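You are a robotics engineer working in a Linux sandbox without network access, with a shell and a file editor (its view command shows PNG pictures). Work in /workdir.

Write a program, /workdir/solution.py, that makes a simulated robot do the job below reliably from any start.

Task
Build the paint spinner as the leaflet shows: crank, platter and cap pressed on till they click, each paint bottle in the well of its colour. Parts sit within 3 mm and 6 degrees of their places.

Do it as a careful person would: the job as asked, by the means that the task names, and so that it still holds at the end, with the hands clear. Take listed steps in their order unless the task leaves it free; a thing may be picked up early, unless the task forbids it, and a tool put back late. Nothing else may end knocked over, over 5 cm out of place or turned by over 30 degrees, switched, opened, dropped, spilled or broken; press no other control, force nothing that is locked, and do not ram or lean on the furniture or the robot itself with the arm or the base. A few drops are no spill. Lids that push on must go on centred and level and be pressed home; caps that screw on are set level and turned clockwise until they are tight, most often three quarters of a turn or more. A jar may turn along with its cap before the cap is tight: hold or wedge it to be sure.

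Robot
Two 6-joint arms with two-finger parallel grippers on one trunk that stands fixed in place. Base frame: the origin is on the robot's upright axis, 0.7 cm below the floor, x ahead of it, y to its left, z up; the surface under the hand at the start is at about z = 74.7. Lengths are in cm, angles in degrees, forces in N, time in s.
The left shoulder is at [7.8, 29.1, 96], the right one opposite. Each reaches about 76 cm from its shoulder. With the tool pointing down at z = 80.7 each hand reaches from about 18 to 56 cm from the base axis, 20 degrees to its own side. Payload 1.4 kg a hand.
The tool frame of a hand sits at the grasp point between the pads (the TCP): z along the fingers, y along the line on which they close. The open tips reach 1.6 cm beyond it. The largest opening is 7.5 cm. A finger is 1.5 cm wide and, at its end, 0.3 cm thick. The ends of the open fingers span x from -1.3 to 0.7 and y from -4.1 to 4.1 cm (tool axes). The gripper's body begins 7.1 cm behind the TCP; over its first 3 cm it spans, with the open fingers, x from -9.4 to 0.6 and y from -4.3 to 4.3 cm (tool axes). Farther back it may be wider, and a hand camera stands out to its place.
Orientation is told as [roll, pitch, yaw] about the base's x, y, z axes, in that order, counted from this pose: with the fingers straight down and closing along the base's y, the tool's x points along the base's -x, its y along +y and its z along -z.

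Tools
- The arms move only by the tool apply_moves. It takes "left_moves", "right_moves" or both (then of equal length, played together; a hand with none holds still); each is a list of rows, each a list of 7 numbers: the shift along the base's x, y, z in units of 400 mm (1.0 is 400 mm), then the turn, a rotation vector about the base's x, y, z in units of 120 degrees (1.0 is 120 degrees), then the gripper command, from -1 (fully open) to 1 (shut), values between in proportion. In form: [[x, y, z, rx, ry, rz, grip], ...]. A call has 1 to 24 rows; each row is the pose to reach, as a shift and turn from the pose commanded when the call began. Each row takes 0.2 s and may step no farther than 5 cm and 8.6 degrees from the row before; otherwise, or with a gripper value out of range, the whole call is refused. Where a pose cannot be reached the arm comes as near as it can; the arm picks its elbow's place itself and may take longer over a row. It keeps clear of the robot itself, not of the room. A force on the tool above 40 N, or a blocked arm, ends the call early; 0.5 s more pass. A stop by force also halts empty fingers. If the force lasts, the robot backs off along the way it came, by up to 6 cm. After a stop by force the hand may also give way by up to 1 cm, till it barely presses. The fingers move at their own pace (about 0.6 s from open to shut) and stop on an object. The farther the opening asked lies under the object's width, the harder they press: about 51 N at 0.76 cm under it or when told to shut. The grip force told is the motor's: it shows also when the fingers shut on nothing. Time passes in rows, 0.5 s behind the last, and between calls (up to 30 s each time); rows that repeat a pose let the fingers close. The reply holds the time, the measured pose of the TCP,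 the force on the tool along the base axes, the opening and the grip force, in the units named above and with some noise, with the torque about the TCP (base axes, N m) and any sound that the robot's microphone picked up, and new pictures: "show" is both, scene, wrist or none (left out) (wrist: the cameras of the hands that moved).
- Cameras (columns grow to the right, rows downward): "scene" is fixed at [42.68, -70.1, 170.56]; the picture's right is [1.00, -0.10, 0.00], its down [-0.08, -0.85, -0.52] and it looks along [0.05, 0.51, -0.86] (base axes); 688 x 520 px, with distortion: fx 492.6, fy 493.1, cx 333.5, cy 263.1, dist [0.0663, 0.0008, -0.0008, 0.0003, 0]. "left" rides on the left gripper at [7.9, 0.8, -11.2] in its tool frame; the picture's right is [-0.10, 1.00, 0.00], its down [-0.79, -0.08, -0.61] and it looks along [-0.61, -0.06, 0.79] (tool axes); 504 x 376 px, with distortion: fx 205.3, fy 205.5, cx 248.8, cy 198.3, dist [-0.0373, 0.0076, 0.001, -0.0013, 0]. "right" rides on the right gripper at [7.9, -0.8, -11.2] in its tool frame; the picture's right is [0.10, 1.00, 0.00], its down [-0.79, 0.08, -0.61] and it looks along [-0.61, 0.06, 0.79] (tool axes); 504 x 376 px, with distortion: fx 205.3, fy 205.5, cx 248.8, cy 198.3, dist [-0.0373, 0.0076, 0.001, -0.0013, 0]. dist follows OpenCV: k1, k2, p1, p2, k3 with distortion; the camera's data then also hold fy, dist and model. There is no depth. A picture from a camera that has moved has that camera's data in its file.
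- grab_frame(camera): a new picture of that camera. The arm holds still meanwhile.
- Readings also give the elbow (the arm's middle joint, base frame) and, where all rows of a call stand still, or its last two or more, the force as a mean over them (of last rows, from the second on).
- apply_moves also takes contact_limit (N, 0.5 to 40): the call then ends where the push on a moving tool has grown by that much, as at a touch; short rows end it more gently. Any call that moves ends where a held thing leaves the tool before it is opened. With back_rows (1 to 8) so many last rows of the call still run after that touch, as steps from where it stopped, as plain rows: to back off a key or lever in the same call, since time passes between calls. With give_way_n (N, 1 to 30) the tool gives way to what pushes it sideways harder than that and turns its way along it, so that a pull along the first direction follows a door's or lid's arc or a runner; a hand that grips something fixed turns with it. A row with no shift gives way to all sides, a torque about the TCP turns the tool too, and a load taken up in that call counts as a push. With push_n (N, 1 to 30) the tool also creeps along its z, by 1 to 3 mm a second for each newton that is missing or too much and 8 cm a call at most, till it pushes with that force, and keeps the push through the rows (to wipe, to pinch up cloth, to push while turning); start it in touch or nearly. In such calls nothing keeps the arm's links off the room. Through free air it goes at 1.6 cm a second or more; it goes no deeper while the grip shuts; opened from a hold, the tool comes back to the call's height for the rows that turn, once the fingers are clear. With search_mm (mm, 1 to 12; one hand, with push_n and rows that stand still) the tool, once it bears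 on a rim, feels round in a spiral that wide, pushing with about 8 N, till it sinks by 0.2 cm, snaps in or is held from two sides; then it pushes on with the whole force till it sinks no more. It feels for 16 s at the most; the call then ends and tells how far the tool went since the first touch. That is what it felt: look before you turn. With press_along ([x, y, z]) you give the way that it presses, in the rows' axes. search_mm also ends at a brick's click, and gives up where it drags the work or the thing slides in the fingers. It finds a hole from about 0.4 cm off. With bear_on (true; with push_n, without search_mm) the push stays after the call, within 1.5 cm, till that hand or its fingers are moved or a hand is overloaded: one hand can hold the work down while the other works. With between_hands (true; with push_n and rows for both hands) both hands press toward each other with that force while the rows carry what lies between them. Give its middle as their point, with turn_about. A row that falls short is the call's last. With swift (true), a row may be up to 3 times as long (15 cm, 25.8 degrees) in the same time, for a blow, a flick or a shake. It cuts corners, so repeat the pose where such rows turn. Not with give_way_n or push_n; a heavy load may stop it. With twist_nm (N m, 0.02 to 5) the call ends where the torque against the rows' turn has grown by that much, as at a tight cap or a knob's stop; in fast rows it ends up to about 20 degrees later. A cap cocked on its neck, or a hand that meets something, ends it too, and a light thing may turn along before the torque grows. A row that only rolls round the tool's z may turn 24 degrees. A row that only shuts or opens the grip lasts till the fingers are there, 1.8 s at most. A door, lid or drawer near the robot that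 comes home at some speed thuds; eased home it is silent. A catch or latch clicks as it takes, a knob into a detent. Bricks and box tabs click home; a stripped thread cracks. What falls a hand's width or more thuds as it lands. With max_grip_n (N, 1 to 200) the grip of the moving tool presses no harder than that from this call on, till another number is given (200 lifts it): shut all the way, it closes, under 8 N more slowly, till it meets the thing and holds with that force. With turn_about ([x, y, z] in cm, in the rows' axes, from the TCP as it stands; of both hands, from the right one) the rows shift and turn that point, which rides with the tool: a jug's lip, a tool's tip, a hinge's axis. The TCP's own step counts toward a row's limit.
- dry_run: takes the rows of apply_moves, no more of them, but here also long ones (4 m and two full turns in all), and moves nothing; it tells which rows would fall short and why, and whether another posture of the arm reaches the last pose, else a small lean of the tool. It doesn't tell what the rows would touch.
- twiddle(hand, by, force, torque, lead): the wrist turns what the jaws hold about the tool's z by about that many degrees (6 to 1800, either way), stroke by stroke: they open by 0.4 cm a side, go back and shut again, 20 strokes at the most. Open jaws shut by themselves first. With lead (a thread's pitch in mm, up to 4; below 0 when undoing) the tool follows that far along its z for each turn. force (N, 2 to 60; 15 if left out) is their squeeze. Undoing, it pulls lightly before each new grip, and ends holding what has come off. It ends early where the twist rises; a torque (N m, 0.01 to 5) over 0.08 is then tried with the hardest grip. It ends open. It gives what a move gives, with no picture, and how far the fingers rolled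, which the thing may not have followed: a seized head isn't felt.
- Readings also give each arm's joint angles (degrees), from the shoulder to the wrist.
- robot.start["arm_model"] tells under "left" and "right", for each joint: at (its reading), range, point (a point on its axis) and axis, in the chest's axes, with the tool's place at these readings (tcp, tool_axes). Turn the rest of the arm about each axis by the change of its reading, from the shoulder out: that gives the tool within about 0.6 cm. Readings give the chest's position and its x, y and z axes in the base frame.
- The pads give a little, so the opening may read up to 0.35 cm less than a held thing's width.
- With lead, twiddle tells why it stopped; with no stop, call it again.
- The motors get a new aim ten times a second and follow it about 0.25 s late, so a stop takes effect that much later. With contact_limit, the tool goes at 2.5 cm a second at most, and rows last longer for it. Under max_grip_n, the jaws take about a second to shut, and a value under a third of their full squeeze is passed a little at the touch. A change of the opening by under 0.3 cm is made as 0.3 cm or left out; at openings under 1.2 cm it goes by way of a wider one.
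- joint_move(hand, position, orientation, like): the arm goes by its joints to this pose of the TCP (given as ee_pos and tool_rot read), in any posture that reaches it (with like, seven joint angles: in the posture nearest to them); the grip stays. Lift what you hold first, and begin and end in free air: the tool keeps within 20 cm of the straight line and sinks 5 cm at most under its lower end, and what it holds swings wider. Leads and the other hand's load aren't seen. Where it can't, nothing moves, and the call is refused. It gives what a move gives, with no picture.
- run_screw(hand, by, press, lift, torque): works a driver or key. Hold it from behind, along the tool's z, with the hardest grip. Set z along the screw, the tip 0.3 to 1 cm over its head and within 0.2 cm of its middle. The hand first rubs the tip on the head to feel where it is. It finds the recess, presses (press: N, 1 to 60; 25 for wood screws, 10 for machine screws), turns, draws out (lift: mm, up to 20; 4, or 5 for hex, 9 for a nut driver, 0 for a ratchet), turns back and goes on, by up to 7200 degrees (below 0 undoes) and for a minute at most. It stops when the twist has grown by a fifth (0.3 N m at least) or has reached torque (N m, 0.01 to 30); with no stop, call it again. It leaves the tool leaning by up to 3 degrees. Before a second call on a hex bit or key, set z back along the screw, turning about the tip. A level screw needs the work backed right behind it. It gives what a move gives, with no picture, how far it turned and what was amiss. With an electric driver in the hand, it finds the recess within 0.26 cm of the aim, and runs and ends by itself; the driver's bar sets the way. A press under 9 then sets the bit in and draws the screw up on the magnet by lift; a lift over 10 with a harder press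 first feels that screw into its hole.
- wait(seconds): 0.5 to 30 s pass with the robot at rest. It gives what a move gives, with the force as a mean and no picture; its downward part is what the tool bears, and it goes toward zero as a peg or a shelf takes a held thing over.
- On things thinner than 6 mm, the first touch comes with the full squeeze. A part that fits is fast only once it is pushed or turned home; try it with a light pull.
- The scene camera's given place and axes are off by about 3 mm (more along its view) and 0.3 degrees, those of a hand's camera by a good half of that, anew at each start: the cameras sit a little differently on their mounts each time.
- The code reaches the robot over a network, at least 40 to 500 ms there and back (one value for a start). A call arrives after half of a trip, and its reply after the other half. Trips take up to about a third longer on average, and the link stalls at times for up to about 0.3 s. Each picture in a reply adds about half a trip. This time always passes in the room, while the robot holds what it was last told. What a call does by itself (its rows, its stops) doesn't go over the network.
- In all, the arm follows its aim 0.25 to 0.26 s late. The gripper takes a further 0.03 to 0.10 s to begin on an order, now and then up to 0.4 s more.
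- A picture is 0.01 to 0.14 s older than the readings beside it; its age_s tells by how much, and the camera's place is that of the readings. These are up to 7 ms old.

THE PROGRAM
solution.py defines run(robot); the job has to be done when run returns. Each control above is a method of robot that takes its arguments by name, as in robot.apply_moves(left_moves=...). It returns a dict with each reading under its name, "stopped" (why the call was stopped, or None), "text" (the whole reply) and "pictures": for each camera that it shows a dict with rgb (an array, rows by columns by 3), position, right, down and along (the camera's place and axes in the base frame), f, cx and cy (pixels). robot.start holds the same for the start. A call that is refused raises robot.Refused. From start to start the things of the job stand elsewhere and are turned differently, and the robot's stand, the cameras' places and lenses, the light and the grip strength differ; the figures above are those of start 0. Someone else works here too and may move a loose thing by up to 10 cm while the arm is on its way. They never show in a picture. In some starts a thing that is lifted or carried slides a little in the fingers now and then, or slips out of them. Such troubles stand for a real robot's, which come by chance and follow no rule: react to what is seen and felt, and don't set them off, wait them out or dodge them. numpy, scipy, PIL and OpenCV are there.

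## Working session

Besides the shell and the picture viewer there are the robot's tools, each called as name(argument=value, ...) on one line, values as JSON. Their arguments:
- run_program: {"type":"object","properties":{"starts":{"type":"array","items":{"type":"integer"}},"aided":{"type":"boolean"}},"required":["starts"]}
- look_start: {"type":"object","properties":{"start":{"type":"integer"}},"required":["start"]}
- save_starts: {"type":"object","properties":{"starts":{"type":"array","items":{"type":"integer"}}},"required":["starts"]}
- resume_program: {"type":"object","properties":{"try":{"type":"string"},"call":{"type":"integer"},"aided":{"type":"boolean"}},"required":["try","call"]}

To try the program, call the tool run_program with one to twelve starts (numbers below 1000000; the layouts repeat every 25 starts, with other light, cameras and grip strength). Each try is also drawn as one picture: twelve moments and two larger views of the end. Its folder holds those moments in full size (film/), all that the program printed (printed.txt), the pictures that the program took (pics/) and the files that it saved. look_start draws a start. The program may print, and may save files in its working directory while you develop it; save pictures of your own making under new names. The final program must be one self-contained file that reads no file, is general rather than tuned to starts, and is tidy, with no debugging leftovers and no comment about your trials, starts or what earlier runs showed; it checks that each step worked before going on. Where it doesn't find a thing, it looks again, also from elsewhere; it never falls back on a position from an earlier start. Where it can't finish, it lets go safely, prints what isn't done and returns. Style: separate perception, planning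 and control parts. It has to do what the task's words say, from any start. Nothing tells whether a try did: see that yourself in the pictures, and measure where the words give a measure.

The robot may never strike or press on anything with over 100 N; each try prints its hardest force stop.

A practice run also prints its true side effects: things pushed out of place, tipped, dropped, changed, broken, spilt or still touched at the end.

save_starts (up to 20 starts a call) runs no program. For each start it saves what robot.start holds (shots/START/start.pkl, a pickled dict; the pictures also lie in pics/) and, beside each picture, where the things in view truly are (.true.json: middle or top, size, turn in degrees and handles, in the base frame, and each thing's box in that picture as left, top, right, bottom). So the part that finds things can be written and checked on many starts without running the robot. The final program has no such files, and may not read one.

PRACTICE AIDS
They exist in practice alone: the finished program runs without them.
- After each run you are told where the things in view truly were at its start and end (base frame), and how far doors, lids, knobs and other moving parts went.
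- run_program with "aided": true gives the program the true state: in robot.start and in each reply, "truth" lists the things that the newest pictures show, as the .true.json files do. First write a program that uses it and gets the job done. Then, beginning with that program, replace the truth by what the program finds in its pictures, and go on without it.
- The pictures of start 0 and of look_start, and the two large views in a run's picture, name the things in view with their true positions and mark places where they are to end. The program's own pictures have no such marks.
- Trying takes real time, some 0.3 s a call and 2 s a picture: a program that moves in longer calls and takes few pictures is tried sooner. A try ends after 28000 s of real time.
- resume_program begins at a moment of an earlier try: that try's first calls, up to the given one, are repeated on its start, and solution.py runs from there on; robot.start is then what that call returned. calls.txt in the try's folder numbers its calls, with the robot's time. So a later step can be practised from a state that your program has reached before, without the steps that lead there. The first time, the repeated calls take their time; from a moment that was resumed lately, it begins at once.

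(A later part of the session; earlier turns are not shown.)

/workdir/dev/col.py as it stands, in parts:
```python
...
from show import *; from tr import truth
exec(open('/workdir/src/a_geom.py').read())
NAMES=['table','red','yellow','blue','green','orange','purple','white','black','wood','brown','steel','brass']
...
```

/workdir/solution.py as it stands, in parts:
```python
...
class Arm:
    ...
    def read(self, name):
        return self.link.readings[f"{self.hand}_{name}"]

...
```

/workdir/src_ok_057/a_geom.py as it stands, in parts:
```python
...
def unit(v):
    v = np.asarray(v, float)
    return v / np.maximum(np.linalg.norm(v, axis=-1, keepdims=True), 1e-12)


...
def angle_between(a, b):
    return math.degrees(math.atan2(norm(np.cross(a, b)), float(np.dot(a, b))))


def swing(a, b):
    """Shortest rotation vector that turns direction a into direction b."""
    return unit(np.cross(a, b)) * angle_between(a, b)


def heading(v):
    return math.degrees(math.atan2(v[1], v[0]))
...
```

```bash
cd /workdir && sed -n 1621,1930p solution.py
```

```text
                return True
            stalls += stride(self.tool, goal, 0.3) > left - 1
        return stride(self.tool, goal, 0.4) < 1

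    def press(self, force, rows, **options):
        self._play([self.command] * rows, **downward(force), **options)

    def sink(self, depth, force=3):
        """Goes down till the tool bears lightly on something or the wrist gives, or by about a depth."""
        start, most_rows = self.tool, 4
        floor, before = start[2, 3] - depth, math.inf
        while floor < self.tool[2, 3] < before - 0.12 and angle_between(start[:3, 2], self.tool[:3, 2]) < 2.5:
            before = self.tool[2, 3]
            self.press(force, int(np.clip((before - floor) / 0.25, 4, most_rows)))
            most_rows = 6 if self.springy else 20

    def push(self, force, rows=2, **options):
        """Presses straight down, then eases off."""
        self.press(force, rows, **options)
        for _ in range(4):
            if self.read("ft_force")[2] < 5:
                break
            self.press(1, 6)

    def wipe(self, strokes):
        """Slides the fingertips to and fro as long as they bear well, then lifts and opens them."""
        start, springy = self.tool, self.springy
        for stroke in strokes:
            if angle_between(start[:3, 2], self.tool[:3, 2]) > 6 or self.tool[2, 3] < start[2, 3] - 0.45:
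                break
            goal = pose(start[:3, :3], self.tool[:3, 3] + stroke)
            if springy:
                self.glide(shifted(goal, -EZ * 0.3), 0.3)
            else:
                self.glide(goal, 0.2, **downward(2))
        self.settle(pose(start[:3, :3], self.tool[:3, 3] + EZ * 3.5), 0.6)
        self.set_opening(FULL_OPENING)

    def set_opening(self, opening, **options):
        if self.opening != min(opening, FULL_OPENING):
            self.opening = min(opening, FULL_OPENING)
            self._play([self.command] * 3, **options)


def downward(force):
    return {"push_n": force, "press_along": [0, 0, -1]}


def stride(a, b, pace):
    """How many rows lie between two poses at a pace in cm a row."""
    shift, turn = difference(a, b)
    return max(norm(shift) / pace, norm(turn) / min(7.5, 3 + 3 * pace))


# =====================================================================
# Control: moving about and looking
# =====================================================================

class Load:
    """A part in a hand: where it was taken, and its pose in the tool frame."""

    def __init__(self, arm, name, source):
        self.arm, self.name, self.source, self.seen = arm, name, source, False
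        self.doubt = 0.0  # how much lower than believed it may hang
        self.held, self.gap, self.job = inv(arm.tool) @ source, arm.gap, JOBS[name]
        arm.dropped = False

    @property
    def place(self):
        return self.arm.tool @ self.held

    @property
    def lost(self):
        return self.arm.dropped or self.arm.gap < 0.3 * self.gap

    def tool_for(self, place):
        return place @ inv(self.held)


# Views of the base for calibrating an arm: place along the base, distance, turn and lean.
CALIBRATION_VIEWS = ((0, 32, 0, 10), (-5, 24, 50, 20), (4, 22, 25, 45), (0, 22, 0, 0), (-4, 22, -25, 40), (5, 24, -50, 15))
# Views for checking a mounted part: distance, turn and lean.
CHECK_VIEWS = ((18, 0, 20), (20, 40, 20), (20, -40, 20), (26, 20, 10))


class Bench:
    """Both arms and what they know of the table."""

    def __init__(self, robot):
        self.link, self.scene = Link(robot), Scene()
        self.arms = [Arm(self.link, hand) for hand in HANDS]
        self.models = [arm.model for arm in self.arms]
        self.load, self.area = None, None

    def arms_near(self, point):
        return sorted(self.arms, key=lambda arm: norm(arm.model.outward(point)))

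    def check_load(self):
        if self.load and self.load.lost:
            raise Trouble(f"the {self.load.name} slipped out of the hand")

    def travel(self, arm, goal):
        for other in self.arms:
            if other is not arm:
                self.park(other)
        self._go(arm, goal)

    def _go(self, arm, goal):
        arm.parked, points, without = False, hand_points(arm.gap), ()
        if self.load and self.load.arm is arm:
            own = KINDS[self.load.name].shape.points
            points, without = np.concatenate([points, apply(self.load.held, own[::len(own) // 150 + 1])]), (self.load.name,)
        for _ in range(3):
            done = arm.follow(plan_path(self.scene, arm.model, arm.tool, goal, points, *without), 3.0 if without else 4.0)
            arm.trim()
            self.check_load()
            if done:
                return
        raise Trouble(f"the {arm.hand} arm is blocked")

    def park(self, arm):
        if not arm.parked:
            self._go(arm, arm.model.tool_at(PARKED[arm.hand]))
            arm.parked = True

    def tour(self, arm, turn=0.0):
        pictures = []
        for goal in survey_poses(self.scene, arm.model, turn):
            self.travel(arm, goal)
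            pictures.append(arm.picture())
        return pictures

    def look_at(self, arm, target, distance, turn=0.0, lean=10.0):
        goal = look_pose(arm.model, target, distance, turn, lean, self.scene.table + CRUISE_HEIGHT + 2.5)
        if goal is not None:
            self.travel(arm, goal)
        return arm.picture()

    def _spot_base(self, arm):
        """Finds the base roughly, with an arm that is not yet calibrated."""
        targets = ((50, 5), (50, -10), (50, 20), (62, 5), (38, 5), (35, 35), (38, -28))
        pictures = (self.look_at(arm, vec(*target, self.scene.table), 40) for target in targets)
        if not any(self.scene.find(BASE, [picture], tilt=4.0) for picture in pictures) \
                and not self.scene.find(BASE, [self.link.picture("scene")]):
            raise Trouble("the base is not in sight")
        self.scene.lay_out()

    def _sight_base(self, arm, tolerance):
        """Fits the arm's errors to views of the base; gives the sightings if they agree."""
        base, sightings, pictures = self.scene.loose[BASE], [], []
        for along, *way in CALIBRATION_VIEWS:
            pictures.append(self.look_at(arm, apply(base, (along, 0, DECK)), *way))
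            view = self.scene.view(pictures[-1], BASE)
            fit = fit_thing(view, BASE, base, (1, 1, 1, 4, 4, 4), (30, 20, 12, 7, 4, 3, 2)[bool(sightings):],
                            pose(None, arm.tool[:3, 3]))
            if fit.good(0.55, 120):
                sightings.append((arm.joints, base @ inv(fit.place) @ view.camera, fit.covariance))
                fit_errors(arm.model, sightings)
        fit_mount(arm.model, pictures)
        return sightings if len(sightings) >= 4 and fit_errors(arm.model, sightings).max() < tolerance else None

    def calibrate(self, arm, first):
        for attempt in range(4):
            arm.model.errors[:] = 0
            if first or attempt:
                self._spot_base(arm)
            sightings = self._sight_base(arm, 5 + 4 * attempt)
            if sightings:
                if first or attempt:
                    self.scene.loose[BASE] = settle_frame(arm.model, sightings, self.scene.loose[BASE], first)
                    self.scene.table = self.scene.loose[BASE][2, 3]
                return
        raise Trouble(f"the {arm.hand} arm's views of the base do not agree")

    def survey(self):
        pictures = []
        for arm in self.arms:
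            self.calibrate(arm, not pictures)
            pictures += self.tour(arm)
        first_tour = len(pictures)
        for name in (*PARTS, *BOARDS):
            if not self.scene.find(name, pictures) and name in PARTS and len(pictures) == first_tour:
                pictures += [picture for arm in self.arms[::-1] for picture in self.tour(arm, 18)]
                self.scene.find(name, pictures)
        self.area = kit_area(self.scene)

    def seek(self, name):
        """Looks for a lost thing: where it last was, then all over the table."""
        last = self.scene.loose.get(name)
        arms = self.arms if last is None else self.arms_near(last[:3, 3])
        for turn in (0, 40, -40) if last is not None else ():
            target = vec(*last[:2, 3], min(last[2, 3], self.scene.table + 5))
            if self.scene.refresh(name, self.look_at(arms[0], target, 30, turn)):
                return
        for turn in (0, 18):
            for arm in arms:
                if self.scene.find(name, self.tour(arm, turn) + [self.link.picture("scene")]):
                    return
        raise Trouble(f"the {name} is not in sight")

    def spot(self, name, picture):
        """Brings the pose of a thing and its neighbours up to date; tells whether this picture did it."""
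        if not self.scene.refresh(name, picture):
            self.seek(name)
            return False
        self.scene.refresh_around(name, picture)
        return True

    def sight_base(self, picture):
        """Fits the base in a close picture; tells whether it is where it was."""
        scene, tool = self.scene, picture.hand[0][1]
        (shape, view), expected = scene.assembly(picture), levelled(scene.loose[BASE], scene.table)
        for slack, support, reaches in ((1, 0.55, (9, 5, 3, 2)), (1, 0.55, (18, 12, 7, 4, 2, 2)), (3, 0.7, (30, 20, 12, 7, 4, 2, 2))):
            fit = fit_outline([view], shape, expected, pose(None, tool[:3, 3]), vec(0.4, 0.4, 0.2, 0.4, 0.4, 1.0) * slack, reaches)
            if fit.good(support, 50) or fit.good(0.9, 30):
                scene.loose[BASE] = fit.place
                return True
        return False

    def sight_load(self, picture):
        """Checks that the part is still held, and how."""
        self.check_load()
        if not self.load.job.edge_on:
            self._fit_load(picture)
        self.scene.loose[self.load.name], self.load.seen = self.load.place, True

    def _fit_load(self, picture):
        """Fits the held part in a picture; it counts as having slid only where that fits clearly better."""
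        load, best = self.load, None
        view, pivot = self.scene.view(picture, load.name), load.arm.tool @ pose(None, EZ * 0.8)
        for slack, reaches in ((0.05, (3, 2)), (0.8, (9, 5, 3, 2)), (3.0, (24, 16, 10, 6, 4, 2, 2)))[not load.seen:]:
            fit = fit_thing(view, load.name, load.place, vec(0.3, 0.15, 0.3, 3, 6, 4) * slack, reaches, pivot)
            if best is None or fit.good(load.job.outlined, 30) and fit.support - best.support > 0.05 + 0.6 * (1 - fit.support):
                best = fit
            if best.support > 0.9:
                break
        if best.support < 0.35 and (not load.seen or best.count >= 30):
            load.doubt = 4.0
            raise Trouble(f"the {load.name} is not seen in the hand")
        if best.good(load.job.outlined, 30):
            load.held = inv(load.arm.tool) @ best.place

    def seek_base(self, arm, picture):
        """Finds the base after it has been moved."""
        if not self.scene.find(BASE, [picture]):
            self.scene.find(BASE, [self.look_at(arm, self.scene.place(BASE)[:3, 3], 38)])

    def sight_mounted(self, name, leeway):
        """Fits a part on the base, from where the hand is or else from other places; tells whether it is on its seat."""
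        scene, expected = self.scene, self.scene.mounted[name]
        for way in (None, *CHECK_VIEWS)[JOBS[name].edge_on:]:
            target = scene.place(name)[:3, 3]
            arm = min(self.arms_near(target), key=lambda each: each.parked and way is None)
            picture = self.look_at(arm, target, *way) if way else arm.picture()
            if not self.sight_base(picture):
                if way:
                    self.seek_base(arm, picture)
                continue
            if name == PLATTER:  # its shadow in the guard hides its outline
                fill, seen = scene.view(picture, name).fill(KINDS[name].shape, scene.place(name))
                if fill > 0.6 and seen > 0.3:
                    return True
                continue
            for spin in sorted(range(-180, 180, 15), key=abs) if name == CRANK else [0]:
                place = scene.track(name, picture, scene.place(BASE) @ expected @ spun(spin))
                if place is not None:
                    place = inv(scene.place(BASE)) @ place
                    miss, scene.mounted[name] = place[:3, 3] - SEATS[name], place
                    if norm(miss[:2]) < 0.6 and abs(miss[2]) < 0.5 * leeway and angle_between(place[:3, 2], EZ) < 6 * leeway:
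                        return True
                    break
        return False


# =====================================================================
# Control: taking, carrying and putting down
# =====================================================================

class Handler(Bench):
    def __init__(self, robot):
        super().__init__(robot)
        self.tried = []

    def touch(self, name, point, tilts=(0,), shifts=(0,)):
        """Sets the shut fingertips lightly on a point of a thing, with room for the shifts; gives the arm."""
        tools = touch_poses(point, tilts)
        choice = best_touch(self.scene, self.models, name, tools, shifts)
        if choice is None:
            raise Trouble(f"the {name} is out of reach")
        arm, tool, before = self.arms[choice[0]], tools[choice[1]], self.scene.place(name)
        arm.set_opening(FULL_OPENING)
        self.travel(arm, shifted(tool, EZ * 3.5))
        picture = arm.picture()
        seen = self.sight_base(picture) if name in self.scene.mounted else self.spot(name, picture)
        shift = apply(self.scene.place(name) @ inv(before), point) - point if name in self.scene.mounted else \
            self.scene.place(name)[:3, 3] - before[:3, 3]
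        if not seen or norm(shift) > 2:
            raise Trouble(f"the {name} is not where it was")
        arm.settle(shifted(tool, shift + EZ * 3), 0.5)
        arm.set_opening(0, max_grip_n=200)
        if not arm.feel_way(shifted(tool, shift + EZ * 0.8)):
            arm.settle(shifted(arm.tool, EZ * 3.5), 0.6)
            raise Trouble(f"something is in the way over the {name}")
        arm.settle(shifted(tool, shift + EZ * 0.6), 0.15, 4)
        arm.sink(1.3, 2)
        return arm

    def draw_in(self, name):
        """Slides a thing on which no grip is to be had toward the nearer shoulder."""
        place = self.scene.place(name)
```

```bash
cd /workdir && sed -n 1931,2229p solution.py
```

```text
        outward = self.arms_near(place[:3, 3])[0].model.outward(place[:3, 3])
        way = -unit(outward) if norm(outward) > 38 else unit(outward)
        point = drag_point(self.scene, name, way)
        if point is None:
            raise Trouble(f"no grip on the {name} is in reach")
        self.touch(name, point, (-60, -55, -50, -40, 0, 40, 50, 55, 60)).wipe([way * 3.5] * 2)

    def approach(self, name):
        """Brings an open hand over the part, and plans the carry from a close look."""
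        planner, arm, fresh = TransferPlanner(self.scene, self.models, name, self.area, self.tried), None, False
        for attempt in range(9):
            plan = planner.plan(arm and arm.tool, max(attempt - 1, 1))
            if plan is None:
                if fresh:
                    self.draw_in(name)
                target = self.scene.place(name)[:3, 3]
                picture = self.look_at(self.arms_near(target)[0], target, 22, (30, -30, 0)[attempt % 3])
                self.scene.find(name, [picture])
                arm, fresh = None, self.spot(name, picture)
                continue
            arm, hover = self.arms[self.models.index(plan.model)], JOBS[name].hover(plan.take, HOVER)
            if fresh and stride(arm.tool, arm.model.tool_at(nearest_joints(arm.model, hover)), 1.0) < 2:
                return arm, plan
            arm.set_opening(FULL_OPENING)
            self.travel(arm, hover)
            fresh = self.spot(name, arm.picture())
        raise Trouble(f"no steady grip on the {name} is to be had")

    def take(self, name):
        arm, plan = self.approach(name)
        job = JOBS[name]
        self.tried.append(plan)
        arm.set_opening(plan.grip.opening)
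        arm.settle(job.hover(plan.take, 4.5), 0.3)
        way_in = [job.hover(plan.take, 0.0 if job.standoff else 1.8), plan.take]
        for goal in way_in:
            if not (arm.feel_way(goal) and arm.settle(goal, 0.15) < 0.6):
                self.withdraw(arm, job)
                raise Trouble(f"the hand did not get to the {name}")
        arm.set_opening(0, max_grip_n=job.squeeze)
        if not max(plan.grip.width - 0.6, 0.015) < arm.gap < plan.grip.width + 0.4:
            arm.set_opening(max(plan.grip.opening, arm.gap + 0.6))
            self.withdraw(arm, job)
            raise Trouble(f"the fingers did not close on the {name}")
        self.load = Load(arm, name, self.scene.loose[name] if KINDS[name].period else plan.source)
        self.scene.handled.add(name)
        arm.settle(shifted(arm.tool, EZ * 3), 0.5)
        self.sight_load(arm.picture())
        return plan

    def withdraw(self, arm, job):
        start = arm.tool
        if job.standoff:
            arm.glide(job.hover(start, 0.0))
        arm.settle(job.hover(start, 5.0), 0.6)

    def release(self):
        load, self.load = self.load, None
        self.scene.loose[load.name] = load.place
        load.arm.set_opening(max(load.gap, load.arm.gap) + load.job.room)
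        self.withdraw(load.arm, load.job)

    def put_down(self, rests):
        """Leaves the held part at the best of some rests, or else where it was taken."""
        load = self.load
        poses = np.array([each for rest in rests for each in variants(load.name, rest)] or [load.source])
        choice = best_pose(self.scene, load.arm.model, load.name, poses, load.held, load.gap, 3.0)
        rest = load.source if choice is None else poses[choice]
        height = 1.2 + load.doubt
        self.travel(load.arm, load.tool_for(shifted(rest, EZ * (height + 0.8))))
        load.arm.settle(load.tool_for(shifted(rest, EZ * height)), 0.2)
        load.arm.sink(height + 0.7, 2)
        self.release()

    def empty_hand(self):
        """After trouble: puts down what a hand still holds, on the spot if it has only just been lifted."""
        load = self.load
        if load and load.seen and not load.lost:
            with contextlib.suppress(Trouble):
                self.put_down([] if load.name == BRIDGE else rests_for(self.scene, load.name, self.area))
        if self.load and not load.lost:
            with contextlib.suppress(Trouble):
                load.arm.sink(25 if load.seen else 3.3, 2)
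        if self.load:
            self.release()


# =====================================================================
# Control: the job, step by step
# =====================================================================

class Builder(Handler):
    def __init__(self, robot):
        super().__init__(robot)
        self.done, self.strokes = set(), 0

    @property
    def all_clicked(self):
        return self.link.clicks >= sum(JOBS[name].snaps for name in self.scene.mounted)

    def miss(self, seat):
        """Where the held part is, from its seat, in the axes of the base."""
        return (inv(self.scene.place(BASE)) @ self.load.place)[:3, 3] - seat[:3, 3]

    def over(self, seat, offset):
        return self.load.tool_for(self.scene.place(BASE) @ shifted(seat, offset))

    def sight(self, seat):
        """Fits the held part and the base in one picture."""
        picture = self.load.arm.picture()
        if self.miss(seat)[2] > self.load.job.seen_from:
            self.sight_load(picture)
        if not self.sight_base(picture):
            raise Trouble("the base is not where it was")

    def present(self):
        """Carries the held part over its seat, following the base if it has been moved; gives the seat."""
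        load, scene, job = self.load, self.scene, self.load.job
        for _ in range(4):
            seats = seat_poses(scene, load.name)
            choice = best_pose(scene, load.arm.model, load.name, scene.place(BASE) @ seats, load.held, load.gap, job.entry + 0.5)
            if choice is None:
                raise Trouble(f"the seat of the {load.name} is out of reach")
            self.travel(load.arm, self.over(seats[choice], EZ * max(job.entry + 2.0, job.seen_from + 0.7)))
            picture = load.arm.picture()
            self.sight_load(picture)
            if self.sight_base(picture):
                return seats[choice]
            self.seek_base(load.arm, picture)
        raise Trouble("the base is not where it was")

    def lower(self, seat):
        """Lowers the held part onto its seat; where it catches, feels for the hole or lifts and aims anew."""
        load, arm, job = self.load, self.load.arm, self.load.job
        height, aim = job.entry + 0.4, np.zeros(3)
        for attempt in range(14):
            arm.settle(self.over(seat, EZ * max(height + 0.2, job.seen_from + 0.5)), 0.25)
            self.sight(seat)
            arm.settle(self.over(seat, aim + EZ * height), 0.12, 4)
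            if norm((self.miss(seat) - aim)[:2]) > 0.6 and (attempt or height < job.entry):
                raise Trouble(f"the seat of the {load.name} is out of reach")
            arm.sink(height + 0.5 - job.standoff / 4, min(job.bears, 3))
            self.sight(seat)
            if self.miss(seat)[2] > job.drop and job.feels and not arm.springy:
                arm.push(8, search_mm=4)
                self.sight(seat)
            miss = self.miss(seat)
            if miss[2] < job.drop or attempt and load.name in GEARS and 1.3 < miss[2] < job.entry - 1.2:
                return
            height, aim = min(miss[2], job.entry) + 0.4, np.clip((aim - miss) * (0.6, 0.6, 0), -0.2, 0.2)
            aim += spun(137 * attempt)[:3, 0] * job.spread * math.sqrt(attempt)
            if load.name in GEARS[1:] and miss[2] < 1.3:
                seat = seat @ spun(KINDS[load.name].period * 0.17 * (attempt + 1) * (-1) ** attempt)
        raise Trouble(f"the {load.name} does not go onto its seat")

    def insert(self):
        load, scene, clicks = self.load, self.scene, self.link.clicks
        try:
            self.lower(self.present())
            if load.job.snaps and load.job.bears >= 30 and self.link.clicks == clicks and not load.arm.springy:
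                load.arm.push(30, 12)
        except Trouble:
            fell_on_seat = load.lost and norm(self.miss(load.job.seat)[:2]) < 1.5
            if not fell_on_seat:
                raise
        self.release()
        on_base = inv(scene.place(BASE)) @ scene.loose.pop(load.name)
        scene.mounted[load.name] = load.job.seat @ spun(heading(on_base[:3, 0]))

    def verify(self, name):
        """Looks whether a part is on its seat; if not, it counts as loose again."""
        if not self.sight_mounted(name, 2 if JOBS[name].snaps and not self.all_clicked else 1):
            self.scene.loose[name] = self.scene.place(name)
            del self.scene.mounted[name]
            raise Trouble(f"the {name} is not on its seat")

    def press_home(self, name):
        """Presses on a part with the fingertips till it clicks."""
        top = {CRANK: 1.97, PLATTER: 3.6, CAP: 2.7}[name]
        arm = self.touch(name, apply(self.scene.place(BASE) @ JOBS[name].seat, EZ * (top + 0.15)))
        arm.push(30, 14)
        arm.settle(shifted(arm.tool, EZ * 4), 0.6)
        arm.set_opening(FULL_OPENING)
        if not self.all_clicked:
            if name == CAP:
                self.stroke_card()
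            raise Trouble(f"the {name} does not click")
        self.verify(name)

    def aim_crank(self):
        """Pushes the crank round till it points as the leaflet shows; a push that falls short makes the next longer."""
        beyond = 3.0
        for _ in range(8):
            before = heading(self.scene.mounted[CRANK][:3, 0])
            sweep = abs(before) > 3.5 and crank_sweep(self.scene, self.models, beyond)
            if not sweep:
                return
            arm, path = self.arms[sweep[0]], sweep[1]
            if stride(arm.tool, shifted(path[0], EZ * 3.5), 4.0) > 1.5:
                arm.set_opening(FULL_OPENING)
                self.travel(arm, shifted(path[0], EZ * 3.5))
                self.verify(CRANK)
                continue
            arm.set_opening(0, max_grip_n=200)
            arm.settle(shifted(path[0], EZ * 2.5), 0.3)
            if arm.feel_way(path[0]):
                arm.follow([nearest_joints(arm.model, tool) for tool in path], 0.4, contact_limit=18)
                self.scene.mounted[CRANK] = pose(None, SEATS[CRANK])
            arm.settle(shifted(arm.tool, EZ * 3.5), 0.6)
            arm.set_opening(FULL_OPENING)
            self.verify(CRANK)
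            short = heading(self.scene.mounted[CRANK][:3, 0]) * math.copysign(1, before)
            beyond = min(beyond + short, 30) if short > 0 else 0.0

    def stroke_card(self):
        """Rubs the card out and in with a fingertip; the pin lines its hole up till it drops over the platter's boss."""
        seat = self.scene.place(BASE) @ JOBS[CARD].seat @ spun((180, -15, 205, 10)[self.strokes % 4])
        self.strokes += 1
        arm = self.touch(CARD, apply(seat, (3.3, 0, 0.15)), shifts=np.outer((1.2, -1.0), seat[:3, 0]))
        arm.wipe(np.outer((2.1, -3.8, 3.8, -3.8, 3.8, -3.8, 1.0), seat[:3, 0]))

    def centre_card(self):
        """A card found within the guard counts as laid; if it is perched on the platter's pin, it is tipped and slid over it."""
        scene, place = self.scene, self.scene.place(CARD)
        way = apply(scene.place(BASE), SEATS[CARD]) - place[:3, 3]
        if norm(way) < 3.5:
            scene.mounted[CARD] = inv(scene.place(BASE)) @ scene.loose.pop(CARD)
            if angle_between(place[:3, 2], EZ) > 6:
                across = unit(way * (1, 1, 0))
                high_side = apply(place @ spun(heading(across @ place[:3, :3])), (3.3, 0, 0.15))
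                arm = self.touch(CARD, high_side, shifts=np.outer((0, 1), across - EZ * 2.5))
                arm.sink(2.5, 2)
                arm.wipe([across * 2.0])
                scene.mounted[CARD] = JOBS[CARD].seat

    def seat_card(self):
        """Strokes the card unless it plainly lies flat, and again while it plainly does not."""
        for most in (0.15, 0.42, 0.42):
            place = inv(JOBS[CARD].seat) @ self.scene.mounted[CARD]
            if norm(place[:2, 3]) + angle_between(place[:3, 2], EZ) / 6 < most:
                return
            self.stroke_card()
            self.verify(CARD)

    def finish(self, name):
        """Checks a part that has been set on its seat, and does what it still needs."""
        self.verify(name)
        if JOBS[name].snaps and not self.all_clicked:
            self.press_home(name)
        if name == CRANK:
            self.aim_crank()
        if name == CARD:
            self.seat_card()

    def mount(self, name):
        self.done.discard(name)
        self.tried.clear()
        trouble, unsure = None, name not in self.scene.loose
        for _ in range(9):
            try:
                if unsure and name not in self.scene.mounted:
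                    self.seek(name)
                    if name == CARD:
                        self.centre_card()
                if name not in self.scene.mounted:
                    plan, unsure = self.take(name), False
                    if plan.rest is not None:
                        self.put_down([plan.rest])
                        continue
                    self.insert()
                self.finish(name)
                self.done.add(name)
                return
            except Trouble as error:
                trouble, unsure = error, True
                self.empty_hand()
        raise trouble or Trouble(f"no way for the {name} to its seat was found")

    def build(self):
        """Mounts the parts in the leaflet's order, then goes once more over those that are still in view."""
        self.survey()
        for name in (*JOBS, CRANK, CAP, *BOTTLES):
            self.mount(name)

    def stand_clear(self):
        self.empty_hand()
        for arm in self.arms:
            self.park(arm)


def run(robot):
    builder = Builder(robot)
    for stage in (builder.build, builder.stand_clear):
        try:
            stage()
        except Trouble as trouble:
            print(f"Stopped: {trouble}.")
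    missing = [name for name in JOBS if name not in builder.done]
    print(f"Not done: {', '.join(missing)}." if missing else "The paint spinner is built.")
```

```bash
cd /workdir && tail -16 src/j_build.py && python3 - <<'E'
import re
p='src/j_build.py'
s=open(p).read()
old='''        except Trouble as trouble:
            print(f"Stopped: {trouble}.")'''
assert s.count(old)==1
s=s.replace(old,'''        except Exception as trouble:  # whatever went wrong, the hands still have to let go and stand clear
            print(f"Stopped: {trouble}.")''')
open(p,'w').write(s)
E
cat > mk.sh <<'E'
#!/bin/bash
# ./mk.sh -> dev build ; ./mk.sh final -> clean build
cd /workdir
if [ "$1" = final ]; then cat src/[a-y]*.py | grep -v '#DEV' | sed 's/#FINAL //' | python3 -c "
import re,sys
s=sys.stdin.read()
s=re.sub(r'\n{2,}(# =====)', r'\n\n\n\1', s)
s=re.sub(r'\n{4,}', '\n\n\n', s)
sys.stdout.write(s.rstrip()+'\n')" > solution.py; else cat src/[a-z]*.py $1 > solution.py; fi
python3 -m py_compile solution.py && rm -rf __pycache__
E
./mk.sh final; python3 -m pyflakes solution.py 2>&1 | head; python3 - <<'E'
import ast,re,collections
s=open('/workdir/solution.py').read()
t=ast.parse(s)
words=collections.Counter(re.findall(r'[A-Za-z_][A-Za-z_0-9]*',s))
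names=set()
for n in ast.walk(t):
    if isinstance(n,(ast.FunctionDef,ast.ClassDef)): names.add(n.name)
    if isinstance(n,ast.Name) and isinstance(n.ctx,ast.Store): names.add(n.id)
    if isinstance(n,ast.Attribute) and isinstance(n.ctx,ast.Store): names.add(n.attr)
print([n for n in names if words[n]<2])
# undefined globals
import symtable,builtins
top=symtable.symtable(s,'s','exec'); g={x.get_name() for x in top.get_symbols() if x.is_assigned() or x.is_imported() or x.is_namespace()}
def walk(tb):
    for x in tb.get_symbols():
        if x.is_global() and x.is_referenced() and x.get_name() not in g and not hasattr(builtins,x.get_name()): print('undefined',tb.get_name(),x.get_name())
    for c in tb.get_children(): walk(c)
walk(top)
print(max(len(l) for l in s.splitlines()))
E
```

```text
    def stand_clear(self):
        self.empty_hand()
        for arm in self.arms:
            self.park(arm)


def run(robot):
    DEV.reply('start', robot.start)  #DEV
    builder = Builder(robot)
    for stage in (builder.build, builder.stand_clear):
        try:
            stage()
        except Trouble as trouble:
            print(f"Stopped: {trouble}.")
    missing = [name for name in JOBS if name not in builder.done]
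    print(f"Not done: {', '.join(missing)}." if missing else "The paint spinner is built.")
python3.13: No module named pyflakes
['run', 'swing']
142
```

```bash
cd /workdir && grep -n "swing" src/*.py dev/*.py | head; python3 - <<'E'
p='/workdir/src/a_geom.py'
s=open(p).read()
old='''def swing(a, b):
    """Shortest rotation vector that turns direction a into direction b."""
    return unit(np.cross(a, b)) * angle_between(a, b)


'''
assert s.count(old)==1
open(p,'w').write(s.replace(old,''))
E
./mk.sh final; grep -c swing solution.py; md5sum solution.py
```

```text
src/a_geom.py:87:def swing(a, b):
0
dd1b6a4ed9247169cafda649a545d3a8  solution.py
```

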